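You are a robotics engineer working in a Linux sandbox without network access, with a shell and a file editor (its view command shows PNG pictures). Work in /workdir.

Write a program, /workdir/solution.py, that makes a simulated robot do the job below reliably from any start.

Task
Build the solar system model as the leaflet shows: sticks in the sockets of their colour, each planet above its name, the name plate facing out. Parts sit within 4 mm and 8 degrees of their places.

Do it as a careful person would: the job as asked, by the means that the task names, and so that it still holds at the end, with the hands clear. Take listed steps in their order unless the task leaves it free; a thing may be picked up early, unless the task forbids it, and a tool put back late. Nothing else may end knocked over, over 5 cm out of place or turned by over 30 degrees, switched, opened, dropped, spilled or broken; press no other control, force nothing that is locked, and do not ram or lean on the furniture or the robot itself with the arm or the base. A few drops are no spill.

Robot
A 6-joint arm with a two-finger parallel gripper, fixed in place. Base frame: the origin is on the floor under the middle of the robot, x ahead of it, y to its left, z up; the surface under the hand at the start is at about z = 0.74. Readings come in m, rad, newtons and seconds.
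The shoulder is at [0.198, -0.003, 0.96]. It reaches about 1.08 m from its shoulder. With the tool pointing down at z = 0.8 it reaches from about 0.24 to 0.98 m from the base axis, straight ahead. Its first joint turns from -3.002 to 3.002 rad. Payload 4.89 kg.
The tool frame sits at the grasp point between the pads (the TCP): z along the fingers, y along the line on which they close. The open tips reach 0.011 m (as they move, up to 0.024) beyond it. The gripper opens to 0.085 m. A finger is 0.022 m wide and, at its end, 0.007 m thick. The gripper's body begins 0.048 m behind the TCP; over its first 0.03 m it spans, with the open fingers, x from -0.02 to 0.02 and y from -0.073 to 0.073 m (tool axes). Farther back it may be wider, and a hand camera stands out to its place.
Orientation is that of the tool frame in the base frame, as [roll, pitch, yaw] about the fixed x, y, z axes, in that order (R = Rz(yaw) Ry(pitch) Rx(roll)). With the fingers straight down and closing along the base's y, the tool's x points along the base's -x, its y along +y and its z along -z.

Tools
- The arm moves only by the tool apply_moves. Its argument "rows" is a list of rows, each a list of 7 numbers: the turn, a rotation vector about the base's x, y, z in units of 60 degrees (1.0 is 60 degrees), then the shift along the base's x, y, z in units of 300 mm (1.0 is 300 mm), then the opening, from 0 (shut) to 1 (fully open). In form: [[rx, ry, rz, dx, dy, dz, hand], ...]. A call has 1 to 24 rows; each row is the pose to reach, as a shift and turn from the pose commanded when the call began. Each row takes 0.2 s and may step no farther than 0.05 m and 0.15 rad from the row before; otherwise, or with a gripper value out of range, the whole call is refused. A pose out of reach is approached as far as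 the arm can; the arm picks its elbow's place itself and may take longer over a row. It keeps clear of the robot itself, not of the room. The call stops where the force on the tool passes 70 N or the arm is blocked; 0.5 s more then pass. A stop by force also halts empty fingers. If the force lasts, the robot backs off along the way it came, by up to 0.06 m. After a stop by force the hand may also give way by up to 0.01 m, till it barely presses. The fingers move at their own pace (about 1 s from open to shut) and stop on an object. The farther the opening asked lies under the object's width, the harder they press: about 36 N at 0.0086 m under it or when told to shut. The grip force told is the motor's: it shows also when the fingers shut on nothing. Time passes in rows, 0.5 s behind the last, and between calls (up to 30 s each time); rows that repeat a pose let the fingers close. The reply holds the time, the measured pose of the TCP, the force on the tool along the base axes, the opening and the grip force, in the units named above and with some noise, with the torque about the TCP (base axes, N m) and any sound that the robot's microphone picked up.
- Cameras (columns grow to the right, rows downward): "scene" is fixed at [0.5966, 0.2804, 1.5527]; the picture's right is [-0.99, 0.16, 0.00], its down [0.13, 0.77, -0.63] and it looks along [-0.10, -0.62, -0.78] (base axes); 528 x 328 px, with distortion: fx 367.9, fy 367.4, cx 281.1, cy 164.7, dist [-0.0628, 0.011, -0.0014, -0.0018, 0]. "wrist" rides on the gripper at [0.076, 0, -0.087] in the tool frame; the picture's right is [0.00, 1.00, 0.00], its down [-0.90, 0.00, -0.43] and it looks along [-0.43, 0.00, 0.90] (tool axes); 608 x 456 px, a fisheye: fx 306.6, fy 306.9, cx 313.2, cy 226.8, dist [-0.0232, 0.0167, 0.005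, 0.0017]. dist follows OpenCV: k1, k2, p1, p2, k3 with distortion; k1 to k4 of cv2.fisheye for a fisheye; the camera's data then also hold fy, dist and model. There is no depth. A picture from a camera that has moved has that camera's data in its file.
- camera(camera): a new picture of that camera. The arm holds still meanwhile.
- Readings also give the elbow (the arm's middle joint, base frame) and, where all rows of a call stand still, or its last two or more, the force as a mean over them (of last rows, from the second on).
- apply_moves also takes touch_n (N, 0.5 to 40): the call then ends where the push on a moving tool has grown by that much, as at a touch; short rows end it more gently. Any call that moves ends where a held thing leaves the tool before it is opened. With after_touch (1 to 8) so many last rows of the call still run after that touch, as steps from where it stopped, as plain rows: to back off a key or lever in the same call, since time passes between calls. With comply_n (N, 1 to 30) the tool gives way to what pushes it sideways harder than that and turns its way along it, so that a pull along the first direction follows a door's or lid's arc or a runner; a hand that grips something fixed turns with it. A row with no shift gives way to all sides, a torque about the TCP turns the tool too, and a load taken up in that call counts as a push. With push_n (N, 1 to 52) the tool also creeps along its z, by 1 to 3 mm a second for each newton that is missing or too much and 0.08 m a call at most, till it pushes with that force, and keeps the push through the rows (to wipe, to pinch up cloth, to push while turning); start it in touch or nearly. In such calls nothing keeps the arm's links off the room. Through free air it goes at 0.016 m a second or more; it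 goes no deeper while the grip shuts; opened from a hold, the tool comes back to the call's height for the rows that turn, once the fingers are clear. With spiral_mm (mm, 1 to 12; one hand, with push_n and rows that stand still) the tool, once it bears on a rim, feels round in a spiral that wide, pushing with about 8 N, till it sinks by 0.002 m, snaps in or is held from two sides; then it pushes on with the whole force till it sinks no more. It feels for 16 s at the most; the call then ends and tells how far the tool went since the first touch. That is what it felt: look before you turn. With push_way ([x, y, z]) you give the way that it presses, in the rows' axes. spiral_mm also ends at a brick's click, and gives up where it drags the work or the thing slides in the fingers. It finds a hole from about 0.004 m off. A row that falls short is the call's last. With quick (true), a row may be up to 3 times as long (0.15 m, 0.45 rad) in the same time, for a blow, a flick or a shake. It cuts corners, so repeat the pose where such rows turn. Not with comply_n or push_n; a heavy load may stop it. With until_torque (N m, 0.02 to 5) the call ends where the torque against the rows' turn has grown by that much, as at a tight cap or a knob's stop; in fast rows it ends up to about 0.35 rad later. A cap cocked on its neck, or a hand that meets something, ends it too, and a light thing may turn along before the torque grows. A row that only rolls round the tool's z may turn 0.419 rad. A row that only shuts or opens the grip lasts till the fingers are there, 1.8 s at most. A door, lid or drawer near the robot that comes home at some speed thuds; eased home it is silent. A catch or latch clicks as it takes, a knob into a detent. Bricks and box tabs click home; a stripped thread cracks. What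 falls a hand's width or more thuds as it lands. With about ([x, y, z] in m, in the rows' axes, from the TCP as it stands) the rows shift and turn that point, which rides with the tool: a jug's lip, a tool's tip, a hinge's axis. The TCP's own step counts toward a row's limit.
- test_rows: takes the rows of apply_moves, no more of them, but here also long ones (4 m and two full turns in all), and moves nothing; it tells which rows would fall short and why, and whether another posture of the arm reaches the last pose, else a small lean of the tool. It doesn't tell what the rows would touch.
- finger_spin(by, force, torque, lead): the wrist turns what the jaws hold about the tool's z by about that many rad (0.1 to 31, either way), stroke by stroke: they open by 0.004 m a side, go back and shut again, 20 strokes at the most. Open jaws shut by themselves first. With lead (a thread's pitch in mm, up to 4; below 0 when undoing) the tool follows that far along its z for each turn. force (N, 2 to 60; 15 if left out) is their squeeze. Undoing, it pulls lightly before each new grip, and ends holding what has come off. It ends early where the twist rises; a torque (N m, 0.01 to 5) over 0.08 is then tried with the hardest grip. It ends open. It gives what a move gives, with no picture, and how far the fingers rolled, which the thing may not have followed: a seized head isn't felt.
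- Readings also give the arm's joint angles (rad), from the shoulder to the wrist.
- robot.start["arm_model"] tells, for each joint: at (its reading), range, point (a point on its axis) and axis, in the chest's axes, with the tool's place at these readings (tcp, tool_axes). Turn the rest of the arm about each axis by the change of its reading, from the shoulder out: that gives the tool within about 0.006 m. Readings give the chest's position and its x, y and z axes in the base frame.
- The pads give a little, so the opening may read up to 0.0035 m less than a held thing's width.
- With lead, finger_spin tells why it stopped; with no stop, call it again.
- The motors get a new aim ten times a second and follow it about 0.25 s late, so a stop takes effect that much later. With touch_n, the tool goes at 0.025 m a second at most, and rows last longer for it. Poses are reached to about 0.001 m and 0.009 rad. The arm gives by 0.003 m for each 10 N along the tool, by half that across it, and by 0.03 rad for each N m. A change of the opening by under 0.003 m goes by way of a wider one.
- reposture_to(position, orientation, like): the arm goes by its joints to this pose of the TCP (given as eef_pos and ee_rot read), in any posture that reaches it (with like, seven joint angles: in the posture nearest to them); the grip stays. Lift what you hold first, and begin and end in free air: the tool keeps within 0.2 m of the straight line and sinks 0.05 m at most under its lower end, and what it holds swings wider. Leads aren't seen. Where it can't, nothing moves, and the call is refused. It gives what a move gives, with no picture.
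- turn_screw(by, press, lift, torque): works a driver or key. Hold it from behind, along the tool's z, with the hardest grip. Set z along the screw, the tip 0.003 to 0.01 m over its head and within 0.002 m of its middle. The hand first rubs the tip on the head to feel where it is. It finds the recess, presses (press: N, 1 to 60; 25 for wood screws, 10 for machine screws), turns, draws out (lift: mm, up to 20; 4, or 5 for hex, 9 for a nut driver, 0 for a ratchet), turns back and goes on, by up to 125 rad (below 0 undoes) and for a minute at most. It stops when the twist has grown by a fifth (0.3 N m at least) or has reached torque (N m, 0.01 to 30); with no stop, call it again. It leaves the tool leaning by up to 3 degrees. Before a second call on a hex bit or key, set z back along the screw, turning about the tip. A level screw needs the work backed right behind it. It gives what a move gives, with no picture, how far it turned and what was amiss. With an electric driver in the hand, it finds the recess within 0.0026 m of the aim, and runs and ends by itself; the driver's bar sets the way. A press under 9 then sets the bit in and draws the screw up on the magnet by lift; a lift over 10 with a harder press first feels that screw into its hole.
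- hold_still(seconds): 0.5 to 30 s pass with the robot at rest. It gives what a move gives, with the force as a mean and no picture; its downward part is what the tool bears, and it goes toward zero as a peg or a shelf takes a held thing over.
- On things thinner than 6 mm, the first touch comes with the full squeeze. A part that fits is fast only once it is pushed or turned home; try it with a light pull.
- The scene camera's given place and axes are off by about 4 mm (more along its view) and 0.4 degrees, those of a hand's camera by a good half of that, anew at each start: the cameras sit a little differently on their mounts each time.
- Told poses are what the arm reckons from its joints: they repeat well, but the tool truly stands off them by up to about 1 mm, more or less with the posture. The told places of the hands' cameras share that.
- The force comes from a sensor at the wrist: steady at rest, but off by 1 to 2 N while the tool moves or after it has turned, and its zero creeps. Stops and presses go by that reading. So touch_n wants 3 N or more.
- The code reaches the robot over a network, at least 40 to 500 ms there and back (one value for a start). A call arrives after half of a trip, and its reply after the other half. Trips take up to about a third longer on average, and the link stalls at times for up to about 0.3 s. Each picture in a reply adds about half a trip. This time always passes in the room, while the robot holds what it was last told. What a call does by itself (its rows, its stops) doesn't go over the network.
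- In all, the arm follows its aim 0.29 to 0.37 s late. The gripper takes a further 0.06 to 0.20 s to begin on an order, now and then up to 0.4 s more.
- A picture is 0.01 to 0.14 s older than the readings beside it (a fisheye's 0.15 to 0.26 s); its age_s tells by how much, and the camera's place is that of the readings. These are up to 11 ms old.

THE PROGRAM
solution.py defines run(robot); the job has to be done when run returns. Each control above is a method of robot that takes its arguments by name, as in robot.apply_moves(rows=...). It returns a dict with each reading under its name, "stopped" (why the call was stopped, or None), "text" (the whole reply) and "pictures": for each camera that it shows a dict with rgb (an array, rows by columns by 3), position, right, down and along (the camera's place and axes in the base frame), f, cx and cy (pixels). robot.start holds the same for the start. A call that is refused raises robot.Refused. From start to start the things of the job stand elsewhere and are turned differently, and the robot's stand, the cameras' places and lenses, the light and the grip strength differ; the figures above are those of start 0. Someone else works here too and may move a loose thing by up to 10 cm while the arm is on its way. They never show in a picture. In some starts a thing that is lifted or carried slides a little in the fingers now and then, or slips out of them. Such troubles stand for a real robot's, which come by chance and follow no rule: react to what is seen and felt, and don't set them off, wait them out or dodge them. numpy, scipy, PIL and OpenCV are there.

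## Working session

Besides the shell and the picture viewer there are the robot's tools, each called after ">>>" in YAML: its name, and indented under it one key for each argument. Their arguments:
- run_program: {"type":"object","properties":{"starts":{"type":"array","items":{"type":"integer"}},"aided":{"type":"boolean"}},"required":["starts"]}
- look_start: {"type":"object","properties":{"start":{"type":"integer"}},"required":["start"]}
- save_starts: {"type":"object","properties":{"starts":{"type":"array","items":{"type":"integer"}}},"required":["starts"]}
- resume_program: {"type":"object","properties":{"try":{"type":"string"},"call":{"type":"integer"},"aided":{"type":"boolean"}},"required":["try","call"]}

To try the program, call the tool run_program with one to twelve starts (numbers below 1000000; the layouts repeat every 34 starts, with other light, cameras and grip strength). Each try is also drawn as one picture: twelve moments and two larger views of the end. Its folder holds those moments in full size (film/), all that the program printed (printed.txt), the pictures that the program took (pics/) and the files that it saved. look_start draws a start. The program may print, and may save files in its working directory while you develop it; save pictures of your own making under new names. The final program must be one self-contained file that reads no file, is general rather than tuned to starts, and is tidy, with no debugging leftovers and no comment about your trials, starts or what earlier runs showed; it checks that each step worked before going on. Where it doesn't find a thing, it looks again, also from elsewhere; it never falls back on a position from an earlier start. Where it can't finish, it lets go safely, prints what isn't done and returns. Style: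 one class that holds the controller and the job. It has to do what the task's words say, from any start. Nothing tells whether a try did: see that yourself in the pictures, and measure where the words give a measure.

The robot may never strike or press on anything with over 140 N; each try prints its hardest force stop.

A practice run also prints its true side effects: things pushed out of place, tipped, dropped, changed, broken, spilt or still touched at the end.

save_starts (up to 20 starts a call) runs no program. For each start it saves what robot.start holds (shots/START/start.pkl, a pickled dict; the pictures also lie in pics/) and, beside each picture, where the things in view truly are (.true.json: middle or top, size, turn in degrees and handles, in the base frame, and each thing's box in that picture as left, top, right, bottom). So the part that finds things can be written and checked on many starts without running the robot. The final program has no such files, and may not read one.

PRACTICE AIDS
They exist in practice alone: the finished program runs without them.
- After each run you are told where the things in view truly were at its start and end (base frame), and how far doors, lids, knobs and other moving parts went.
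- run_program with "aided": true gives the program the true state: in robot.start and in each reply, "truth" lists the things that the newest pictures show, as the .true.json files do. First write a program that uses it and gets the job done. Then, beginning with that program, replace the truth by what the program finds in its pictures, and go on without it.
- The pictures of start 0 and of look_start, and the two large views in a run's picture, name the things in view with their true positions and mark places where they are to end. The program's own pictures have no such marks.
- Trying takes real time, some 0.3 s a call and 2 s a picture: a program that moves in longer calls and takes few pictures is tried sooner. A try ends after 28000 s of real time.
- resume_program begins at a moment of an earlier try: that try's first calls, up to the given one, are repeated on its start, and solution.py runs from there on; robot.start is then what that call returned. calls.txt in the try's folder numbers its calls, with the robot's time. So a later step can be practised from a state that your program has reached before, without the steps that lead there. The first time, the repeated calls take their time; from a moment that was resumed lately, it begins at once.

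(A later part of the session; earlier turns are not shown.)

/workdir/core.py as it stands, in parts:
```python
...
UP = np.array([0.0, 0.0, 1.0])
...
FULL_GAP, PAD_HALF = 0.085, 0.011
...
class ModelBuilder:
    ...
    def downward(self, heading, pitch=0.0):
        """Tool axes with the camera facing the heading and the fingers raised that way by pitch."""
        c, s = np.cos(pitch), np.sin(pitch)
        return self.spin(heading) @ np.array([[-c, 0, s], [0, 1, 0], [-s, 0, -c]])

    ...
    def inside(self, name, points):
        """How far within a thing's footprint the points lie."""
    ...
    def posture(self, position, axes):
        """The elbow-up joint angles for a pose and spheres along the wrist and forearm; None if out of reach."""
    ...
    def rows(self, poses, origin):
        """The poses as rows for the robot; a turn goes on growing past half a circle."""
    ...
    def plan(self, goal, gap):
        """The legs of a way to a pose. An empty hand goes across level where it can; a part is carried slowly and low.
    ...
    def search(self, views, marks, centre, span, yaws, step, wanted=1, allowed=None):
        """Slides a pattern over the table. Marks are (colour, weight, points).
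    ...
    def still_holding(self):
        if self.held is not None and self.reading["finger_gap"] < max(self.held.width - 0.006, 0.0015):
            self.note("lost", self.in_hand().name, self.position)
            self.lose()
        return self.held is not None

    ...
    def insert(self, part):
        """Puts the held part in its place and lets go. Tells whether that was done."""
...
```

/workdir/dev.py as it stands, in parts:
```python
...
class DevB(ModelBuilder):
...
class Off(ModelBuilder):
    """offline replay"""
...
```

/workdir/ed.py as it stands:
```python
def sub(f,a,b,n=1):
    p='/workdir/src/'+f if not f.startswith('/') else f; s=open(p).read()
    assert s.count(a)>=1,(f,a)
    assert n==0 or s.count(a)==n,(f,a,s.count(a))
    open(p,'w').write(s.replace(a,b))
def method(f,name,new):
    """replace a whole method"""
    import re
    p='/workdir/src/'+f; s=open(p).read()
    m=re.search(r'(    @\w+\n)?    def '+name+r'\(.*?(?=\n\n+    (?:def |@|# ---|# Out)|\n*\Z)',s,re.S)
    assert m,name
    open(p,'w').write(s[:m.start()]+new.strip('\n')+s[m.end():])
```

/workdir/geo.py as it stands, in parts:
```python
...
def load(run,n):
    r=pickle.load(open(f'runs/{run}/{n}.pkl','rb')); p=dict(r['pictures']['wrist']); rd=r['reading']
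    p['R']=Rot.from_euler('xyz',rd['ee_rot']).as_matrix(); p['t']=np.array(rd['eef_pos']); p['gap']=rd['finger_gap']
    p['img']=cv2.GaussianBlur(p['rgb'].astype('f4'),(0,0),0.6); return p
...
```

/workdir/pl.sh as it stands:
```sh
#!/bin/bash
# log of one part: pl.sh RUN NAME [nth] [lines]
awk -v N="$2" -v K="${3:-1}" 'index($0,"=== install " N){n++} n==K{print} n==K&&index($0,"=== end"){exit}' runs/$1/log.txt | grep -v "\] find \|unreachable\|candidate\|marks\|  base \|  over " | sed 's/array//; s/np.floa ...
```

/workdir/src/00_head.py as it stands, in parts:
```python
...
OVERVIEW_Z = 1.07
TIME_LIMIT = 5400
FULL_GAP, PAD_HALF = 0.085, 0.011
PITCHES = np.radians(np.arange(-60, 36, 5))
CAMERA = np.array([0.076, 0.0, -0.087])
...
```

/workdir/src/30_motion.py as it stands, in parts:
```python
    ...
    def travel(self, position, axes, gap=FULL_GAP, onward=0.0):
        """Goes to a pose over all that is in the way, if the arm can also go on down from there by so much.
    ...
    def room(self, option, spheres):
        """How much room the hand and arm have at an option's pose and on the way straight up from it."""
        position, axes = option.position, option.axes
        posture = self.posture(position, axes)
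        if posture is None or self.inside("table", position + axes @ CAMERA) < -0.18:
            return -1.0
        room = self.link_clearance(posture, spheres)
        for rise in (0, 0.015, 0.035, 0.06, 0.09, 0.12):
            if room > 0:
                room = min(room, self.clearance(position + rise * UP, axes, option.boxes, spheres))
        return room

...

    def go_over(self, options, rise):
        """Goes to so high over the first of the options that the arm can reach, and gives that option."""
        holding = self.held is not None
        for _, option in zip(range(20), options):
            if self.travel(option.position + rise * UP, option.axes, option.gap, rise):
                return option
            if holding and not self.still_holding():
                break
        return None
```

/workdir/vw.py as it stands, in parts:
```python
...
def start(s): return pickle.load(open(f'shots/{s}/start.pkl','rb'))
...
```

```bash
cd /workdir; cat dev.py | head -150; cat natsol.py; awk '/=== install Mercury/{n++} n==1' runs/029_start201/log.txt | head -70 | cut -c1-170
```

```text
import sys,os,time,pickle; sys.path.insert(0,'/workdir')
import numpy as np
from core import *
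np.set_printoptions(precision=4,suppress=True,linewidth=200)
def fmt(w):
    if isinstance(w,(float,np.floating)): return f'{w:.4f}'
    return str(w)
def light(parts,held):
    new={id(p):Bag(**{**vars(p),'views':[getattr(v,'id',v) for v in getattr(p,'views',[])]}) for p in parts}
    return dict(parts=list(new.values()),held=held and Bag(**{**vars(held),'part':new.get(id(held.part),held.part)}))
class DevB(ModelBuilder):
    def __init__(s,robot):
        s.nv=0; s.t0=time.time(); os.makedirs('views',exist_ok=True); s.logf=open('log.txt','w'); super().__init__(robot)
    def note(s,*w): print(f"[{s.reading['clock']:.0f}s v{s.nv-1}]",*map(fmt,w),file=s.logf,flush=True)
    def make_view(s,picture,on_hand):
        v=super().make_view(picture,on_hand); v.id=s.nv
        rd={k:x for k,x in s.reading.items() if k not in('pictures',)}
        pickle.dump(dict(picture=picture,on_hand=on_hand,reading=rd,mount=s.mount,tint=s.tint,things=s.things,**light(s.parts,s.held)),open(f'views/{s.nv}.pkl','wb')); s.nv+=1
        return v
    def follow(s,poses,rest=0,**o):
        ok=super().follow(poses,rest,**o)
        known=('clock','eef_pos','ee_rot','wrist_force','moment','finger_gap','gripper_force','joint angles','elbow','joints allow','chest','mean force')
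        ex=[l[:150] for l in s.reading['text'].split('\n') if not l.startswith(known) and 'as much as was asked' not in l]
        if ex: s.note('   reply',ex)
        return ok
    def reachable(s,poses):
        ok=super().reachable(poses)
        if not ok: s.note('   unreachable',poses[-1][0])
        return ok
class Off(ModelBuilder):
    """offline replay"""
    def __init__(s,run,k=None):
        s.run=run; st=pickle.load(open('/workdir/shots/0/start.pkl','rb')); super().__init__(Bag(start=st)); s.quiet=False
        if k is not None: s.state(k)
    def note(s,*w):
        if not s.quiet: print(*map(fmt,w))
    def raw(s,k): return pickle.load(open(f'/workdir/runs/{s.run}/views/{k}.pkl','rb'))
    def state(s,k):
        d=s.raw(k); s.mount,s.tint,s.things,s.parts,s.held,s.reading=d['mount'],d['tint'],d['things'],d['parts'],d['held'],d['reading']
        for p in s.parts+([s.held.part] if s.held else []):
            if not hasattr(p,'holder'): p.holder='base' if p.done else None if not p.kept else 'tray' if p.kind=='ring' else 'rack'
    def part(s,name):
        p=[p for p in s.parts if p.name==name][0]; p.views=[s.view(v) if isinstance(v,int) else v for v in p.views]; return p
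    def view(s,k):
        d=s.raw(k); old=s.reading; s.reading=d['reading']; v=s.make_view(d['picture'],d['on_hand']); v.id=k; s.reading=old; return v
    def count(s): return len(os.listdir(f'/workdir/runs/{s.run}/views'))
    def draw(s,v,pts=(),scale=1,crop=None,mask=False):
        im=v.lens['rgb'][...,::-1].copy()
        if mask: im[v.free<0.5]=im[v.free<0.5]//2+np.array([90,0,0],'uint8')
        im=cv2.resize(im,None,fx=scale,fy=scale,interpolation=cv2.INTER_CUBIC)
        for P in pts:
            if P.shape[1]>6: P=P[P[:,6]>0]
            for u in s.project(v,P[:,:3]): cv2.circle(im,tuple(np.clip(np.round((u+.5)*scale-.5),-99,9999).astype(int)),1 if scale>1.4 else 0,(255,0,255),-1)
        if crop is not None:
            c,w=crop; u=(s.project(v,np.array(c))+.5)*scale; im=cv2.getRectSubPix(im,(w,w),tuple(map(float,u)))
        return im
def truth_lines(t):
    return [f"{x['name']} {np.array(x['centre'])} tilt {x.get('tilt')} yaw {x.get('yaw')} z {x.get('foot_top_z')}" for x in t]
class Abort(BaseException): pass
class DevT(DevB):
    """also logs the truth nearest to the part in work"""
    cur=None; only=None; cap=1500; partcap=300; stop=True; tp=None
    def go(s,**k):
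        vars(s).update(k)
        try: s.build()
        except Abort as e: print('ABORT',e); s.note('ABORT',e)
    drops={}; armed=None
    def travel(s,*a,**k):
        if s.held and s.drops.get(s.held.part.name): s.armed=s.held.part.name
        try: return super().travel(*a,**k)
        finally: s.armed=None
    def follow(s,poses,*a,**k):
        if time.time()-s.t0>s.cap: raise Abort('cap')
        if s.tp and time.time()-s.tp>s.partcap: raise Abort('part cap')
        if s.armed:
            f=s.drops[s.armed].pop(0); s.armed=None
            if f is not None:
                far=np.array([np.linalg.norm((p[0]-poses[-1][0])[:2]) for p in poses]); n=max(1,int(np.argmax(far<=f))-1)
                head,tail=poses[:max(0,n-8)],poses[max(0,n-8):n+3]
                if head: super().follow(head)
                rows=s.rows(tail,head[-1] if head else (s.position,s.axes))
                for r in rows[min(n,8)-1:]: r[6]=min(1,(s.held.width+0.008)/FULL_GAP)
                s.reading=s.robot.apply_moves(rows=rows+[rows[-1]]*3); s.set_opening(0); s.note('DROP',s.held.part.name,s.position); return False
        return super().follow(poses,*a,**k)
    def install(s,part):
        if s.only is not None and not any(o==part.name or o==part.kind or (o==part.seat and part.kind!='ring') for o in s.only): return
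        s.cur=part; s.tp=time.time(); s.note('=== install',part.name); super().install(part); s.note('=== end',part.name,part.done,'real',round(time.time()-s.t0)); s.tp=None
        if s.stop and not part.done: raise Abort('failed '+part.name)
    def look(s,camera='wrist'):
        r=s.robot.camera(camera=camera); v=s.make_view(r['pictures'][camera],camera=='wrist'); t=r.get('truth')
        if t and s.cur is not None and s.cur.centre is not None:
            c=s.position+s.axes@s.held.centre if s.held else s.cur.centre
            k=min(t,key=lambda x:np.linalg.norm(np.array(x['centre'])-c))
            if np.linalg.norm(np.array(k['centre'])-c)<0.02 and str(k)!=getattr(s,'lastt',0): s.note('      truth',truth_lines([k])[0]); s.lastt=str(k)
        return v
import re
NAMES=dict(grey='Mercury',red='Mars',cream='Venus',blue='Earth',brown='Jupiter',yellow='Saturn',teal='Uranus')
def surveyed(run):
    """offline state right after the survey, with the overview"""
    o=Off(run); L=open(f'/workdir/runs/{run}/log.txt').read()
    m=re.search(r'v(\d+)\] calibrate \[(.*?)\] (\S+) \[(.*?)\]',L); o.state(int(m.group(1))); vals=np.array(m.group(2).split(),float)
    o.things['base'],o.mount=vals[:4],vals[4:]; o.tint=np.array(m.group(4).split(),'f4')
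    k=int(re.search(r'v(\d+)\] find rack',L).group(1)); views=[o.view(j) for j in range(k-4,k+1)]
    for n in ('rack','tray'): o.things[n]=o.fit_thing(n,views,o.things[n],0.004).values
    o.parts=o.list_parts(); return o,views
def sets():
    import glob
    out=[]
    for f in sorted(glob.glob('/workdir/runs/013_*/log.txt')):
        for m in re.finditer(r'SET (\w+) (\d+) (\d+) (\w+)',open(f).read()):
            out.append((f.split('/')[-2],m.group(1),int(m.group(2)),int(m.group(3)),None if m.group(4)=='None' else int(m.group(4))))
    return out
def allsets():
    return sets()+[('010_start0',n,a,b+1,0) for n,a,b in (('Mars',124,128),('Mercury',132,136),('Earth',140,144),('Saturn',234,238),('Jupiter',352,356),('Neptune',370,374),('Uranus',492,495),('Sun',849,853))]+[('011_start0','Saturn',53,58,0)]
import sys; sys.path.insert(0,'/workdir')
from dev import *
def run(robot):
    DevT(robot).go(cap=2600, partcap=900, stop=False)
[398s v45] === install Mercury
[404s v46]     marks 2.2634 [-0.111   0.1104 -0.9877] 0.0000 [0.0258 0.     0.9997] 0.0000 [0. 0. 1.]
[404s v46]   refit Mercury 1 [ 0.0925 -0.437   0.7499] [-0.111   0.1104 -0.9877] True 0.7503 0.5463
[404s v46]    unreachable [ 0.06   -0.4559  0.7833]
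[404s v46]    unreachable [ 0.0555 -0.4436  0.7833]
[404s v46]    unreachable [ 0.0684 -0.4659  0.7833]
[404s v46]    unreachable [ 0.0418 -0.4665  0.7968]
[404s v46]    unreachable [ 0.0348 -0.4473  0.7968]
[404s v46]    unreachable [ 0.0549 -0.482   0.7968]
[404s v46]    unreachable [ 0.0199 -0.4791  0.8131]
[404s v46]    unreachable [ 0.0099 -0.4518  0.8131]
[404s v46]    unreachable [ 0.0387 -0.5014  0.8131]
[404s v46]    unreachable [-0.0092 -0.496   0.8347]
[404s v46]    unreachable [-0.0232 -0.4577  0.8347]
[404s v46]    unreachable [ 0.0171 -0.5272  0.8347]
[409s v47]     marks 2.0406 [-0.1816  0.1378 -0.9737] 0.0000 [0.0258 0.     0.9997] 0.0000 [0. 0. 1.]
[409s v47]   refit Mercury 2 [ 0.0926 -0.437   0.7496] [-0.1816  0.1378 -0.9737] True 0.7598 0.4756
[409s v47]    unreachable [ 0.0858 -0.4318  0.7678]
[409s v47]    unreachable [ 0.0847 -0.4338  0.7678]
[409s v47]    unreachable [ 0.0874 -0.4303  0.7678]
[409s v47]    unreachable [ 0.0841 -0.4359  0.7678]
[409s v47]    unreachable [ 0.0893 -0.4291  0.7678]
[409s v47]    unreachable [ 0.0873 -0.433   0.7678]
[409s v47]    unreachable [ 0.0864 -0.4345  0.7678]
[409s v47]    unreachable [ 0.0885 -0.4318  0.7678]
[409s v47]    unreachable [ 0.0914 -0.4286  0.7678]
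[409s v47]    unreachable [ 0.09   -0.4309  0.7678]
[409s v47]    unreachable [ 0.0841 -0.4381  0.7678]
[409s v47]    unreachable [ 0.086  -0.4362  0.7678]
[409s v47]    unreachable [ 0.0888 -0.4341  0.7675]
[409s v47]    unreachable [ 0.0881 -0.4352  0.7675]
[409s v47]    unreachable [ 0.0896 -0.4332  0.7675]
[409s v47]    unreachable [ 0.0907 -0.4326  0.7675]
[409s v47]    unreachable [ 0.0847 -0.4403  0.7678]
[409s v47]    unreachable [ 0.0917 -0.4304  0.7678]
[409s v47]    unreachable [ 0.0858 -0.4318  0.7678]
[409s v47]    unreachable [ 0.0847 -0.4338  0.7678]
[416s v48]     marks 2.2779 [-0.0387  0.172  -0.9843] 0.0000 [0.0258 0.     0.9997] 0.0000 [0. 0. 1.]
[416s v48]   refit Mercury 1 [ 0.0927 -0.4374  0.7499] [-0.0387  0.172  -0.9843] True 0.6945 0.5407
[416s v48]    unreachable [ 0.0602 -0.4562  0.7834]
[416s v48]    unreachable [ 0.0557 -0.444   0.7834]
[416s v48]    unreachable [ 0.0686 -0.4662  0.7834]
[416s v48]    unreachable [ 0.042  -0.4668  0.7969]
[416s v48]    unreachable [ 0.035  -0.4477  0.7969]
[416s v48]    unreachable [ 0.0551 -0.4824  0.7969]
[416s v48]    unreachable [ 0.0201 -0.4795  0.8131]
[416s v48]    unreachable [ 0.0101 -0.4521  0.8131]
[416s v48]    unreachable [ 0.0389 -0.5017  0.8131]
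[416s v48]    unreachable [-0.009  -0.4963  0.8347]
[416s v48]    unreachable [-0.023  -0.458   0.8347]
[416s v48]    unreachable [ 0.0173 -0.5276  0.8347]
[421s v49]     marks 2.0226 [-0.1699  0.0785 -0.9823] 0.0000 [0.0258 0.     0.9997] 0.0000 [0. 0. 1.]
[421s v49]   refit Mercury 2 [ 0.0927 -0.4373  0.7498] [-0.1699  0.0785 -0.9823] True 0.6902 0.4837
[421s v49]    unreachable [ 0.0833 -0.4329  0.7677]
[421s v49]    unreachable [ 0.0825 -0.4355  0.7677]
[421s v49]    unreachable [ 0.0848 -0.4307  0.7677]
[421s v49]    unreachable [ 0.0868 -0.4288  0.7677]
[421s v49]    unreachable [ 0.0824 -0.4382  0.7677]
[421s v49]    unreachable [ 0.0851 -0.4338  0.7678]
[421s v49]    unreachable [ 0.0844 -0.4359  0.7678]
[421s v49]    unreachable [ 0.0892 -0.4276  0.7677]
[421s v49]    unreachable [ 0.0863 -0.4319  0.7678]
[421s v49]    unreachable [ 0.083  -0.4409  0.7677]
[421s v49]    unreachable [ 0.0879 -0.4304  0.7678]
[421s v49]    unreachable [ 0.0918 -0.427   0.7677]
[421s v49]    unreachable [ 0.0868 -0.4345  0.7678]
[421s v49]    unreachable [ 0.0898 -0.4294  0.7678]
[421s v49]    unreachable [ 0.0843 -0.4381  0.7678]
[421s v49]    unreachable [ 0.0877 -0.4331  0.7678]
[421s v49]    unreachable [ 0.0863 -0.4362  0.7678]
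```

```bash
cd /workdir; ls runs/029_start201 | head; grep -n test_rows runs/029_start201/calls.txt | sed -n '150,175p' | cut -c1-250; grep -c unreachable runs/029_start*/log.txt runs/028_start*/log.txt
```

```text
calls.txt
film
film.png
log.txt
pics
printed.txt
solution.py
views
370:370 488.6 s test_rows
371:371 488.8 s test_rows
372:372 489.0 s test_rows
373:373 489.2 s test_rows
374:374 489.4 s test_rows
375:375 489.6 s test_rows
376:376 489.8 s test_rows
377:377 490.1 s test_rows
378:378 490.2 s test_rows
379:379 490.5 s test_rows
382:382 493.3 s test_rows
383:383 493.5 s test_rows
384:384 493.7 s test_rows
385:385 493.9 s test_rows
386:386 494.2 s test_rows
387:387 494.4 s test_rows
388:388 494.6 s test_rows
389:389 494.8 s test_rows
390:390 495.0 s test_rows
391:391 495.2 s test_rows
392:392 495.4 s test_rows
393:393 495.6 s test_rows
394:394 495.9 s test_rows
395:395 496.1 s test_rows
396:396 496.3 s test_rows
397:397 496.5 s test_rows
runs/029_start197/log.txt:14
runs/029_start199/log.txt:0
runs/029_start200/log.txt:0
runs/029_start201/log.txt:903
runs/029_start202/log.txt:12
runs/029_start203/log.txt:23
runs/028_start189/log.txt:0
runs/028_start191/log.txt:2
runs/028_start192/log.txt:0
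runs/028_start193/log.txt:0
runs/028_start195/log.txt:0
runs/028_start196/log.txt:0
```

View /workdir/start0/pics/000_scene.png

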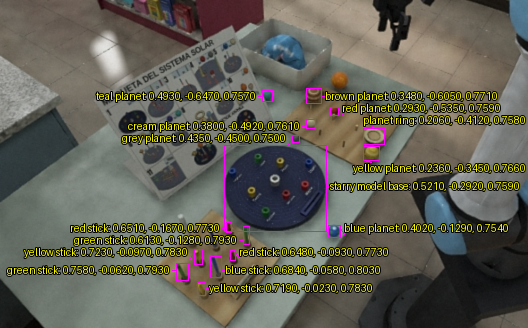

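```bash
cd /workdir; cat > solution.py <<'E'
import sys; sys.path.insert(0,'/workdir')
from dev import *
def run(robot):
    s=DevB(robot); s.things={}
    out=[]
    for c in ([0.0926,-0.437,0.80],[0.2,-0.33,0.80]):
      for pitch in (-60,-45,-30,-15,0,20,35):
        line=''
        for h in range(-180,180,15):
            axes=s.downward(np.radians(h),np.radians(pitch)); pos=np.array(c)
            post=s.posture(pos,axes)
            legs=post and s.plan((pos,axes),FULL_GAP)
            if not legs: line+='.'; continue
            poses=[*legs[0],*legs[1],*legs[2],(pos-0.035*UP,axes)]
            picked=[poses[k] for k in np.linspace(0,len(poses)-1,min(24,len(poses))).round().astype(int)]
            try: t=robot.test_rows(rows=s.rows(picked,(s.position,s.axes)))['text']
            except robot.Refused as e: t='REFUSED '+str(e)
            bad='fall short' in t or 'REFUSED' in t
            line+='x' if bad else 'o'
            out.append((c,pitch,h,bad,t,post.joints,post.links))
        print(c,pitch,line)
    pickle.dump(out,open('probe.pkl','wb'))
    seen=0
    for o in out:
        if o[3] and seen<6 and np.random.rand()<0.15: print(o[:3],o[4][:400]); seen+=1
E
```

```text
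(no output)
```

>>> run_program:
  starts: [31]

```text
start 31: the program ran to its end; ended at 24 s after 297 calls; force stops 0; side effects: none; picture: runs/030_start31/film.png
truly, at the start (base frame, m): starry model base middle [0.51, -0.289, 0.759], turned -131.0 degrees; red stick middle [0.661, -0.095, 0.773], turned -131.0 degrees; grey planet middle [0.092, -0.437, 0.75], turned -84.0 degrees; yellow stick middle [0.735, -0.093, 0.783], turned -131.0 degrees; cream planet middle [0.3, -0.644, 0.761], turned 152.0 degrees; yellow stick middle [0.727, -0.02, 0.783], turned -131.0 degrees; blue planet middle [0.18, -0.353, 0.754], turned 35.0 degrees; red stick middle [0.669, -0.169, 0.773], turned -131.0 degrees; red planet middle [0.346, -0.412, 0.759], turned 101.0 degrees; green stick middle [0.768, -0.056, 0.793], turned -131.0 degrees; brown planet middle [0.277, -0.36, 0.771], turned -149.0 degrees; planet ring middle [0.217, -0.412, 0.758], turned -136.0 degrees; green stick middle [0.628, -0.132, 0.793], turned -131.0 degrees; yellow planet middle [0.433, -0.641, 0.758], turned 154.0 degrees; blue stick middle [0.694, -0.057, 0.803], turned -131.0 degrees; teal planet middle [0.267, -0.257, 0.757], turned 143.0 degrees
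truly, at the end (base frame, m): starry model base middle [0.51, -0.289, 0.759], turned -131.0 degrees; red stick middle [0.661, -0.095, 0.773], turned -131.0 degrees; grey planet middle [0.092, -0.437, 0.75], turned -84.0 degrees; yellow stick middle [0.735, -0.093, 0.783], turned -131.0 degrees; cream planet middle [0.3, -0.644, 0.761], turned 152.0 degrees; yellow stick middle [0.727, -0.02, 0.783], turned -131.0 degrees; blue planet middle [0.18, -0.353, 0.754], turned 35.0 degrees; red stick middle [0.669, -0.169, 0.773], turned -131.0 degrees; red planet middle [0.346, -0.412, 0.759], turned 101.0 degrees; green stick middle [0.768, -0.056, 0.793], turned -131.0 degrees; brown planet middle [0.277, -0.36, 0.771], turned -149.0 degrees; planet ring middle [0.217, -0.412, 0.758], turned -136.0 degrees; green stick middle [0.628, -0.132, 0.793], turned -131.0 degrees; yellow planet middle [0.433, -0.641, 0.758], turned 154.0 degrees; blue stick middle [0.694, -0.057, 0.803], turned -131.0 degrees; teal planet middle [0.267, -0.257, 0.757], turned 143.0 degrees
[0.0926, -0.437, 0.8] -60 xxxxoooooooooxoxx...xxxx
[0.0926, -0.437, 0.8] -45 xxxxooooooooooooo.xxxxxx
[0.0926, -0.437, 0.8] -30 xxxxooooooooooooo.xxxxxx
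[0.0926, -0.437, 0.8] -15 xxooooooooooooooo.xxxxxx
[0.0926, -0.437, 0.8] 0 ooooooooooooooooo.oooooo
[0.0926, -0.437, 0.8] 20 ooooooxxxxxxxxxxo.oooooo
[0.0926, -0.437, 0.8] 35 ooooooxxxxxxxxxxo..ooooo
[0.2, -0.33, 0.8] -60 xxxooooooooooooxx......x
[0.2, -0.33, 0.8] -45 xxxoooooooooooooo......x
[0.2, -0.33, 0.8] -30 xxooooooooooooooox.....x
[0.2, -0.33, 0.8] -15 oooooooooooooooooo.ooooo
[0.2, -0.33, 0.8] 0 oooooooooooooooooo.ooooo
[0.2, -0.33, 0.8] 20 oooooooxxooooooooo.ooooo
[0.2, -0.33, 0.8] 35 ooooo......xxxooo...oooo
([0.0926, -0.437, 0.8], -60, -150) would fall short: row 19, 20, 21, 22, 23, 24 (row 19: the arm would meet the robot's body; short by 0.033 m and 0.209 rad; another posture of the arm reaches the last pose)
([0.0926, -0.437, 0.8], -60, 120) would fall short: row 20, 21, 22, 23, 24 (row 20: the arm would meet the robot's body; short by 0.023 m and 0.279 rad; no clear posture reaches the last pose from here)
([0.0926, -0.437, 0.8], -60, 135) would fall short: row 16, 17, 18, 19, 20, 21, 22, 23, 24 (row 16: the arm would meet the robot's body; short by 0.008 m and 0.07 rad; no clear posture reaches the last pose from here)
([0.0926, -0.437, 0.8], -60, 165) would fall short: row 14, 15, 16, 17, 18, 19, 20, 21, 22, 23, 24 (row 14: the arm would meet the robot's body; short by 0.004 m and 0.035 rad; no clear posture reaches the last pose from here; it does with the tool turned by [0.087, -0.401, 0.314] rad about the base axes)
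([0.0926, -0.437, 0.8], -30, -180) would fall short: row 17, 18, 19, 20, 21, 22, 23, 24 (row 17: the arm would meet the robot's body; short by 0.017 m and 0.122 rad; no clear posture reaches the last pose from here; it does with the tool turned by [0.454, 0.0, 0.262] rad about the base axes)
([0.0926, -0.437, 0.8], -30, -150) would fall short: row 23, 24 (row 23: the arm would meet the robot's body; short by 0.052 m and 0.0 rad; no clear posture reaches the last pose from here; it does with the tool turned by [0.192, 0.105, 0.122] rad about the base axes)
```

```bash
cd /workdir; cat > t1.py <<'E'
from dev import *
import re
out=pickle.load(open('runs/030_start31/probe.pkl','rb'))
o=Off('029_start201')
rows=[]
for c,p,h,bad,t,j,l in out:
    post=o.posture(np.array(c)-0.035*UP,o.downward(np.radians(h),np.radians(p)))
    if post is None: continue
    m=re.search(r'row \d+: ([^;]*);',t)
    rows.append((post.joints[0],post.joints[1],post.joints[2],bad,c[0],p,h,m and m.group(1), 'noclear' if 'no clear' in t else ''))
rows.sort()
for r in rows:
    if r[3] or r[0]<-1.95: print('%.2f %.2f %.2f'%r[:3],*r[3:])
E
python3 t1.py | awk 'NR%2==0' | head -90; python3 -c "
import pickle;d=pickle.load(open('/workdir/shots/0/start.pkl','rb'));print(d['arm_model'])"
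```

```text
-2.38 1.08 2.71 True 0.0926 -60 120 the arm would meet the robot's body noclear
-2.31 0.53 2.34 True 0.0926 -60 165 the arm would meet the robot's body noclear
-2.26 0.57 2.65 True 0.0926 -45 135 the arm would meet the robot's body noclear
-2.24 0.57 2.17 True 0.0926 -60 -180 the arm would meet the robot's body noclear
-2.23 0.44 2.40 True 0.0926 -45 165 the arm would meet the robot's body noclear
-2.17 0.46 2.25 True 0.0926 -45 -180 the arm would meet the robot's body noclear
-2.16 0.62 2.00 True 0.0926 -60 -165 the arm would meet the robot's body noclear
-2.15 0.39 2.41 True 0.0926 35 -15 the arm would meet the robot's body noclear
-2.13 0.88 2.72 True 0.0926 -45 105 the arm would meet the robot's body noclear
-2.12 0.38 2.50 True 0.0926 -30 150 the arm would meet the robot's body noclear
-2.11 0.50 2.12 True 0.0926 -45 -165 the arm would meet the robot's body noclear
-2.11 0.37 2.41 True 0.0926 -30 165 the arm would meet the robot's body noclear
-2.08 0.32 2.62 True 0.2 -45 -180 the arm would meet the robot's body noclear
-2.08 0.38 2.31 True 0.0926 -30 -180 the arm would meet the robot's body noclear
-2.06 0.43 2.18 True 0.0926 35 15 the arm would meet the robot's body noclear
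-2.04 0.63 2.68 True 0.0926 35 -75 the arm would meet the robot's body noclear
-2.02 0.29 2.75 True 0.2 35 -15 the arm would meet the robot's body noclear
-2.01 0.34 2.40 True 0.0926 20 -15 the arm would meet the robot's body noclear
-2.00 0.34 2.48 True 0.2 -45 -165 the arm would meet the robot's body noclear
-2.00 0.53 2.65 True 0.0926 -30 105 the arm would meet the robot's body noclear
-1.99 0.73 1.74 True 0.0926 -60 -135 the arm would meet the robot's body 
-1.98 0.44 2.13 True 0.0926 -30 -150 the arm would meet the robot's body noclear
-1.97 0.92 2.70 True 0.0926 -45 90 the arm would meet the robot's body noclear
-1.97 0.37 2.27 True 0.0926 20 15 the arm would meet the robot's body noclear
-1.96 0.34 2.39 True 0.0926 -15 165 the arm would meet the robot's body noclear
-1.96 0.27 2.73 True 0.2 -30 165 the arm would meet the robot's body noclear
-1.95 0.35 2.47 True 0.0926 -15 135 the arm would meet the robot's body noclear
-1.94 0.39 2.21 True 0.0926 20 30 the arm would meet the robot's body noclear
-1.93 0.24 2.64 True 0.2 -30 -180 the arm would meet the robot's body noclear
-1.93 0.27 2.52 True 0.2 35 15 the arm would meet the robot's body noclear
-1.93 0.67 2.67 True 0.0926 35 -90 the arm would meet the robot's body noclear
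-1.92 0.37 2.35 True 0.2 -45 -150 the arm would meet the robot's body noclear
-1.90 0.40 2.15 True 0.0926 20 45 the arm would meet the robot's body noclear
-1.89 0.25 2.54 True 0.2 -30 -165 the arm would meet the robot's body noclear
-1.85 0.38 2.51 True 0.0926 -15 90 the arm would meet the robot's body 
-1.42 1.00 2.44 True 0.0926 -60 45 the arm would meet the robot's body noclear
-1.32 0.74 2.29 True 0.0926 -60 15 the arm would meet the robot's body 
-0.97 0.87 2.55 True 0.2 -60 45 the arm would meet the robot's body noclear
{'at': [-1.59104, 0.09931, 0.0, 1.7825, 1.88304, 1.57167, -1.59069], 'range': [[-2.96706, 2.96706], [-1.65806, 1.95477], [0.0, 0.0], [0.03491, 2.86234], [-1.15192, 4.76475], [-2.96706, 2.96706], [-3.05433, 3.05433]], 'point': [[0.06, 0.0, 0.0], [0.198, -0.0028, 0.0], [0.198, -0.0028, 0.0], [0.0661, -0.0423, 0.4229], [0.0586, -0.4154, 0.3029], [0.1855, -0.418, 0.3029], [0.1834, -0.5181, 0.203]], 'axis': [[0.0, 0.0, 1.0], [0.9998, -0.0203, 0.0], [0.0, 0.0, 0.0], [0.9998, -0.0203, 0.0], [-0.9998, 0.0203, 0.0], [0.0203, 0.9998, -0.001], [-0.0008, -0.001, -1.0]], 'slides': [False, False, False, False, False, False, False], 'tcp': [0.1833, -0.5182, 0.0609], 'tool_axes': [[-1.0, 0.0003, 0.0008], [0.0003, 1.0, -0.001], [-0.0008, -0.001, -1.0]]}
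```

```bash
cd /workdir; cat >> t1.py <<'E'
print('---')
for r in rows:
    if r[0]<-1.78: print('%.3f %.2f %.2f'%r[:3],r[3],*r[4:7])
E
python3 t1.py | sed -n '/---/,$p' | tail -42; python3 t1.py | sed -n '1,/---/p' | tail -12; grep -h unreachable runs/029_start{197,202,203}/log.txt runs/02[5-8]*/log.txt | sed 's/.*unreachable//' | awk '{print substr($0,1,40)}' | cut -c1-60 | awk 'NR%6==0' | head -40
```

```text
-1.872 0.49 2.00 False 0.0926 -30 -120
-1.866 0.43 2.56 True 0.0926 20 -90
-1.863 0.30 2.42 False 0.2 35 30
-1.855 0.42 2.12 False 0.0926 20 60
-1.849 0.38 2.51 True 0.0926 -15 90
-1.845 0.39 2.17 False 0.0926 -15 -120
-1.830 0.42 2.24 False 0.2 -45 -135
-1.830 0.27 2.44 False 0.2 -30 -150
-1.819 0.23 2.69 False 0.2 20 -15
-1.816 0.80 1.58 False 0.0926 -60 -105
-1.815 0.65 1.77 False 0.0926 -45 -105
-1.813 0.51 1.96 False 0.0926 -30 -105
-1.811 0.21 2.62 False 0.2 20 0
-1.811 0.40 2.15 False 0.0926 -15 -105
-1.808 0.26 2.74 False 0.2 20 -30
-1.807 0.35 2.34 False 0.0926 0 -180
-1.807 0.35 2.34 False 0.0926 0 -165
-1.807 0.35 2.34 False 0.0926 0 -150
-1.807 0.35 2.34 False 0.0926 0 -135
-1.807 0.35 2.34 False 0.0926 0 -120
-1.807 0.35 2.34 False 0.0926 0 -105
-1.807 0.35 2.34 False 0.0926 0 -90
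-1.807 0.35 2.34 False 0.0926 0 -75
-1.807 0.35 2.34 False 0.0926 0 -60
-1.807 0.35 2.34 False 0.0926 0 -45
-1.807 0.35 2.34 False 0.0926 0 -30
-1.807 0.35 2.34 False 0.0926 0 -15
-1.807 0.35 2.34 False 0.0926 0 0
-1.807 0.35 2.34 False 0.0926 0 15
-1.807 0.35 2.34 False 0.0926 0 30
-1.807 0.35 2.34 False 0.0926 0 45
-1.807 0.35 2.34 False 0.0926 0 60
-1.807 0.35 2.34 False 0.0926 0 90
-1.807 0.35 2.34 False 0.0926 0 105
-1.807 0.35 2.34 False 0.0926 0 120
-1.807 0.35 2.34 False 0.0926 0 135
-1.807 0.35 2.34 False 0.0926 0 150
-1.807 0.35 2.34 False 0.0926 0 165
-1.801 0.43 2.55 False 0.0926 20 -105
-1.795 0.67 2.64 False 0.0926 35 -105
-1.790 0.34 2.32 False 0.2 35 45
-1.787 0.22 2.56 False 0.2 20 15
-1.90 0.40 2.15 True 0.0926 20 45 the arm would meet the robot's body noclear
-1.89 0.37 2.51 True 0.0926 -15 105 the arm would meet the robot's body 
-1.89 0.25 2.54 True 0.2 -30 -165 the arm would meet the robot's body noclear
-1.87 0.43 2.56 True 0.0926 20 -90 the arm would meet the robot's body noclear
-1.85 0.38 2.51 True 0.0926 -15 90 the arm would meet the robot's body 
-1.56 1.10 2.51 True 0.0926 -60 60 the arm would meet the robot's body noclear
-1.42 1.00 2.44 True 0.0926 -60 45 the arm would meet the robot's body noclear
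-1.41 0.61 2.77 True 0.2 -30 75 the arm would meet the robot's body 
-1.32 0.74 2.29 True 0.0926 -60 15 the arm would meet the robot's body 
-1.03 1.08 2.59 True 0.2 -60 60 the arm would meet the robot's body noclear
-0.97 0.87 2.55 True 0.2 -60 45 the arm would meet the robot's body noclear
---
 [ 0.0779 -0.41    0.7978]
 [ 0.02   -0.3995  0.8356]
 [ 0.0454 -0.4308  0.8106]
 [-0.0055 -0.4011  0.8484]
 [ 0.0559 -0.5673  0.7975]
 [ 0.0117 -0.5188  0.8353]
 [ 0.0223 -0.4463  0.8107]
 [-0.0155 -0.4012  0.8485]
 [ 0.031  -0.5112  0.7967]
 [ 0.0206 -0.4532  0.8345]
 [ 0.0951 -0.4435  0.7972]
```

```bash
cd /workdir; ./pl.sh 029_start203 "Sun" 1 200 | grep -v "  push\|  base" | cut -c1-150 | head -110
```

```text
[990s v100] === install Sun
[995s v101] refit Sun 1 [ 0.3875 -0.6934 0.7671] [ 0.149 0.4411 -0.885 ] True 0.7000 0.1899
[1006s v102] refit Sun 2 [ 0.3875 -0.6933 0.7672] [0. 0. 1.] False 0.8421 0.2941
[1012s v103] refit Sun 3 [ 0.3876 -0.6934 0.7673] [0. 0. 1.] False 0.7258 0.2862
[1018s v104] refit Sun 4 [ 0.3877 -0.6934 0.7674] [0. 0. 1.] False 0.7442 0.2539
[1027s v104] grip Sun [ 0.388 -0.6931 0.7694] (([-0.1234, 0.1234, 0. ]), (-2.356194490192345)) room 0.0091 gap 0.0680 direct True [-0.1736 0. -0.9848]
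[1027s v105] hover [ 0.3879 -0.6929 0.7674] [ 0.0002 0.0005 -0. ] [0. 0. 1.] 0.6875 0.2565
[1027s v105] joint [ 0. 0.0003 -0.0003] 0.7313 0.7083 0.2821
[1032s v105] at grip [ 0.0004 -0.0004 0.0003] [-0.1, -0.3, 0.1]
[1035s v105] shut 0.0551 [-0.3, -0.2, 0.5]
[1043s v105] seat Sun [ 0.44 -0.2828 0.9008] (([-0.1234, 0.1234, 0. ]), (-2.356194490192345)) room 0.0214
[1043s v106] held [-0.0001 -0.0002 0.0001] [ 0. -0. -0.] 0.9091 0.2012 | 1.1102 1.1146
[1043s v106] support [0.0001 0. 0. ] [0.0024 0.0025 1. ] 0.9778 0.6025
[1050s v106] touch [0.0001 0. 0.0166] [-0.3, -0.3, -0.3]
[1052s v106] push [ 0.0001 -0.0004 0.0163] [0.0, -0.1, 8.9]
[1057s v106] touch [0.0019 0.0017 0.0165] [-0.1, 0.0, 0.5]
[1060s v106] push [0.0016 0.0014 0.0162] [0.0, 0.3, 7.0]
[1064s v106] touch [-0.0018 -0.0008 0.0166] [-0.6, -0.5, 1.3]
[1066s v106] push [-0.0015 -0.0011 0.0164] [-0.7, -0.1, 7.7]
[1071s v106] touch [ 0.0017 -0.0016 0.0168] [0.4, 0.2, 0.6]
[1074s v106] push [ 0.0012 -0.0019 0.0166] [0.7, 0.5, 6.9]
[1078s v106] touch [-0.0006 0.0013 0.0166] [-0.5, 0.9, 0.5]
[1080s v106] push [-0.0009 0.0013 0.0163] [-0.1, 0.4, 8.0]
[1085s v106] touch [0.0029 0.0023 0.0164] [0.0, 0.1, 0.3]
[1088s v106] push [0.0033 0.0021 0.016 ] [0.4, 0.6, 8.9]
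[1092s v106] touch [-0.0028 -0.0029 0.0166] [0.3, 0.1, 0.3]
[1095s v106] push [-0.0027 -0.003 0.0161] [0.4, 0.6, 7.4]
[1100s v106] touch [0.0026 0.0002 0.0163] [0.5, 0.2, 0.7]
[1102s v106] push [ 0.0031 -0.0001 0.016 ] [0.2, 0.6, 7.4]
[1107s v106] touch [-0.0024 -0.0001 0.0165] [-0.3, 0.9, 1.3]
[1110s v106] push [-0.0027 -0.0005 0.0163] [-0.8, 0.3, 7.4]
[1114s v106] touch [0.0003 0.0026 0.0161] [-0.6, -0.1, 0.0]
[1117s v106] push [0.0008 0.002 0.0161] [0.1, 0.5, 8.3]
[1122s v106] touch [ 0.0002 -0.0029 0.0165] [0.1, -0.5, 0.7]
[1124s v106] push [ 0.0001 -0.0027 0.0162] [0.0, -0.1, 9.7]
[1130s v106] seat Sun [ 0.4402 -0.2829 0.9009] (([-0.1234, 0.1234, 0. ]), (-2.3561945160367266)) room 0.0213
[1130s v107] held [ 0. 0.0001 -0.0001] [-0. 0. 0.] 0.9394 0.2302 | 1.1696 1.1514
[1130s v107] support [ 0. -0.0002 0. ] [0.0009 0.0008 1. ] 0.9899 0.5796
[1137s v107] touch [-0.0002 0.0002 0.0166] [0.0, 1.6, 0.4]
[1140s v107] push [0.0002 0.0001 0.0163] [0.1, 1.7, 7.1]
[1144s v107] touch [0.0017 0.0017 0.0164] [-0.5, -0.1, 0.5]
[1147s v107] push [0.0022 0.0016 0.0161] [-0.3, 0.7, 7.3]
[1151s v107] touch [-0.0011 -0.0004 0.0167] [0.0, -0.5, 0.7]
[1154s v107] push [-0.0015 -0.0008 0.0164] [0.1, -0.5, 7.3]
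[1158s v107] touch [ 0.0014 -0.0014 0.0165] [-0.2, -0.3, 1.2]
[1161s v107] push [ 0.001 -0.0017 0.0162] [0.1, 0.0, 7.1]
[1165s v107] touch [-0.0018 0.0015 0.0164] [0.4, 0.0, 0.9]
[1168s v107] push [-0.0013 0.0012 0.0162] [0.2, 0.3, 7.4]
[1172s v107] touch [0.0031 0.0024 0.0159] [0.5, -0.2, 0.8]
[1175s v107] push [0.003 0.0024 0.0156] [0.6, 0.8, 7.6]
[1180s v107] touch [-0.0025 -0.0026 0.0165] [0.0, -0.2, 1.1]
[1182s v107] push [-0.0028 -0.0029 0.0162] [-0.5, 0.5, 7.5]
[1187s v107] touch [ 0.0028 -0.0004 0.0164] [-0.1, -0.1, 1.6]
[1189s v107] push [ 0.0032 -0.0007 0.0162] [-0.3, 0.4, 7.4]
[1194s v107] touch [-0.0023 0.0001 0.0164] [-0.7, -0.3, 1.2]
[1197s v107] push [-0.0018 -0.0003 0.0162] [-0.6, 0.0, 7.5]
[1201s v107] touch [0. 0.0028 0.0163] [-0.7, 0.1, 0.8]
[1204s v107] push [0.0005 0.0025 0.0161] [-0.1, 0.1, 7.1]
[1208s v107] touch [ 0.0004 -0.0031 0.0166] [0.3, 0.2, 0.6]
[1211s v107] push [ 0.0003 -0.0036 0.0163] [0.0, 0.0, 7.3]
[1220s v107] set down Sun False [ 0.4263 -0.5857 0.7706] (([-0.1511, 0.0873, 0. ]), (-2.0943951023931957)) 0.0241 [-0. 0. 1.]
[1224s v107] down [-0. 0.0001 -0.0012] [-0.3, 0.2, 0.7] False
[1232s v108] refit Sun 1 [ 0.4257 -0.5867 0.7669] [ 0.0817 0.6695 -0.7383] True 1.0000 0.3103
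[1241s v109] refit Sun 2 [ 0.4257 -0.5867 0.7669] [ 0.144 0.7715 -0.6197] True 0.8958 0.3067
[1247s v109] grip Sun [ 0.426 -0.5861 0.7687] (([-0.3149, 0.1507, 0. ]), (1.1244372459729364)) room 0.0113 gap 0.0680 direct False [-0.5736 0. -0.8192
[1247s v110] hover [ 0.4256 -0.5872 0.7668] [-0.0001 -0.0005 -0. ] [ 0.144 0.7715 -0.6197] 0.9375 0.4562
[1247s v110] joint [-0.0001 -0.0004 -0.0005] 0.8646 0.8958 0.5066
[1253s v110] at grip [-0.0001 0. -0.0004] [-0.1, -0.5, 0.0]
[1255s v110] shut 0.0551 [-0.3, -0.1, 0.1]
[1266s v110] set down Sun True [ 0.7097 -0.1532 0.7944] (([0.6016, 0.1061, 0. ]), (1.7453292519943295)) 0.0190 [0.9424 0.2031 0.2656]
[1271s v110] down [ 0.0004 -0. -0.0005] [-1.1, 0.7, 0.6] False
[1279s v111] refit Sun 1 [ 0.7113 -0.1511 0.7922] [-0.3647 0.893 0.2637] False 0.7708 0.4649
[1282s v112] refit Sun 2 [ 0.7114 -0.151 0.7922] [-0.4212 0.9041 0.0717] True 0.8333 0.4356
[1294s v112] grip Sun [ 0.711 -0.1501 0.7939] (([-0.4746, -0.2211, 0. ]), (-1.134868434320702)) room 0.0165 gap 0.0680 direct False [ 0.829 -0. -0.559
[1294s v113] hover [ 0.7117 -0.1515 0.7921] [ 0.0003 -0.0005 -0.0001] [-0.4212 0.9041 0.0717] 0.8750 0.3485
[1294s v113] joint [ 0.0001 -0.0002 0.0002] 0.8333 0.8542 0.3174
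[1299s v113] at grip [ 0.0005 -0.001 -0.0004] [-0.2, 0.3, 0.7]
[1301s v113] shut 0.0548 [0.1, 0.2, 0.8]
[1308s v113] set down Sun False [0.8069 0.0527 0.7682] (([0.8464, 0.4887, 0. ]), (-1.0471975511965976)) 0.0400 [0.0019 0. 1. ]
[1312s v113] down [ 0.0004 -0.0001 0.0002] [0.1, 0.5, -0.1] False
[1321s v114] refit Sun 1 [0.8026 0.0572 0.7665] [0. 0. 1.] False 0.9375 0.2946
[1324s v115] refit Sun 2 [0.8027 0.0572 0.7664] [0. 0. 1.] False 0.9167 0.2090
[1329s v116] refit Sun 3 [0.8026 0.0573 0.7664] [0. 0. 1.] False 0.8681 0.1933
[1335s v117] refit Sun 4 [0.8026 0.0573 0.7664] [0. 0. 1.] False 0.9062 0.2184
[1346s v118] refit Sun 5 [0.8026 0.0572 0.7664] [0. 0. 1.] False 0.8375 0.2032
[1352s v118] grip Sun [0.8026 0.0572 0.7684] (([0., 0., 0.]), (-2.356194490192345)) room 0.0400 gap 0.0680 direct True [ 0. 0. -1.]
[1352s v119] hover [0.8028 0.0572 0.7664] [ 0.0002 0. -0. ] [0. 0. 1.] 0.9167 0.2840
[1352s v119] joint [ 0. -0. -0.0001] 0.8690 0.8750 0.2934
[1358s v119] at grip [-0.0007 -0.0001 -0.0004] [0.4, -0.5, 0.6]
[1360s v119] shut 0.0540 [-0.1, -0.3, -0.2]
[1368s v119] seat Sun [ 0.4398 -0.283 0.9003] (([0., 0., 0.]), (-2.356194490192345)) room 0.0214
[1368s v120] held [-0.0002 -0.0002 0.0004] [ 0. -0. -0.] 0.8387 0.2313 | 1.0700 1.0822
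[1368s v120] support [ 0.0001 -0. 0. ] [ 0.0023 -0.0015 1. ] 0.8261 0.6194
[1377s v120] touch [-0. -0.0003 -0.0003] [0.1, 0.5, 0.5]
[1383s v121] check Sun [ 0.0002 -0.0001 0.0001] [0. 0. 1.] 0.9583 0.5013
[1383s v121] === end Sun True real 2028
```

```bash
cd /workdir; cat > e2.py <<'E'
from ed import *
sub('src/00_head.py','TIME_LIMIT = 5400\n','TIME_LIMIT = 5400\nSWIVEL_LIMIT = 1.86  # turned farther, the shoulder meets the robot\'s body\n')
sub('src/30_motion.py','''        if posture is None or self.inside("table", position + axes @ CAMERA) < -0.18:
            return -1.0
''','''        beyond_table = self.inside("table", position + axes @ CAMERA) < -0.18
        if posture is None or abs(posture.joints[0]) > SWIVEL_LIMIT or beyond_table:
            return -1.0
''')
method('src/30_motion.py','go_over','''    def go_over(self, options, rise):
        """Goes to so high over the first of the options that the arm can reach, and gives that option.

        Options much like one that could not be reached are passed over."""
        holding, failed = self.held is not None, []
        for option in options:
            if any(np.linalg.norm(option.position - other.position) < 0.02
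                   and np.linalg.norm(option.axes - other.axes) < 0.2 for other in failed):
                continue
            if self.travel(option.position + rise * UP, option.axes, option.gap, rise):
                return option
            failed.append(option)
            if len(failed) > 30 or holding and not self.still_holding():
                break
        return None
''')
E
cat ed.py; python3 e2.py && ./mk.sh; python3 audit.py 029_start197 029_start199 029_start200 029_start202 029_start203
```

```text
def sub(f,a,b,n=1):
    p='/workdir/src/'+f if not f.startswith('/') else f; s=open(p).read()
    assert s.count(a)>=1,(f,a)
    assert n==0 or s.count(a)==n,(f,a,s.count(a))
    open(p,'w').write(s.replace(a,b))
def method(f,name,new):
    """replace a whole method"""
    import re
    p='/workdir/src/'+f; s=open(p).read()
    m=re.search(r'(    @\w+\n)?    def '+name+r'\(.*?(?=\n\n+    (?:def |@|# ---|# Out)|\n*\Z)',s,re.S)
    assert m,name
    open(p,'w').write(s[:m.start()]+new.strip('\n')+s[m.end():])
029_start197 4 ring [-0.2  0.2 -0.7] 0.4d sh0.92 | name pl [-0.7 -0.2  0.2] 2.2d sh0.85
029_start199 4 Jupiter [-2.2  0.4 -0.2] 0.0d sh0.80 | ring [-0.6 -0.5 -0.5] 0.3d sh0.87 | name pl [-0.5  0.2 -0.3] 0.4d sh0.97
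029_start200 4 Jupiter [-1.9  1.9 -0.3] 0.0d sh0.74 | ring [-0.1 -0.3 -1. ] 0.7d sh0.84 | name pl [-0.3  0.2 -0.4] 0.7d sh0.80
029_start202 4 ring [-0.4 -0.2 -0.9] 0.3d sh0.87 | name pl [-0.3 -0.1 -0.4] 1.3d sh0.94
029_start203 4 Jupiter [-3.7  0.1 -0.7] 0.0d sh0.74 | ring [ 0.2 -0.7 -0.9] 0.7d sh0.90 | name pl [-0.4  0.3 -0.6] 1.3d sh0.83Traceback (most recent call last):
  File "/workdir/e2.py", line 2, in <module>
    sub('src/00_head.py','TIME_LIMIT = 5400\n','TIME_LIMIT = 5400\nSWIVEL_LIMIT = 1.86  # turned farther, the shoulder meets the robot\'s body\n')
    ~~~^^^^^^^^^^^^^^^^^^^^^^^^^^^^^^^^^^^^^^^^^^^^^^^^^^^^^^^^^^^^^^^^^^^^^^^^^^^^^^^^^^^^^^^^^^^^^^^^^^^^^^^^^^^^^^^^^^^^^^^^^^^^^^^^^^^^^^^^^^^
  File "/workdir/ed.py", line 2, in sub
    p='/workdir/src/'+f if not f.startswith('/') else f; s=open(p).read()
                                                           ~~~~^^^
FileNotFoundError: [Errno 2] No such file or directory: '/workdir/src/src/00_head.py'
```

```bash
cd /workdir; python3 ends.py 029_start197 029_start199 029_start200 029_start202 029_start203; cat ends.py
```

```text
import sys,cv2,glob,numpy as np
# the last inspection pictures of each run, cropped: which side the plate's text is on
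rows=[]
for r in sys.argv[1:]:
    f=sorted(glob.glob(f'/workdir/runs/{r}/pics/*wrist*.png'),key=lambda n:int(n.split('/')[-1].split('_')[0]))[-4:]
    row=np.hstack([cv2.imread(x)[40:400,110:510] for x in f]); cv2.putText(row,r,(5,20),0,0.6,(0,255,255),2); rows.append(row)
cv2.imwrite('/workdir/v/a.png',np.vstack(rows))
```

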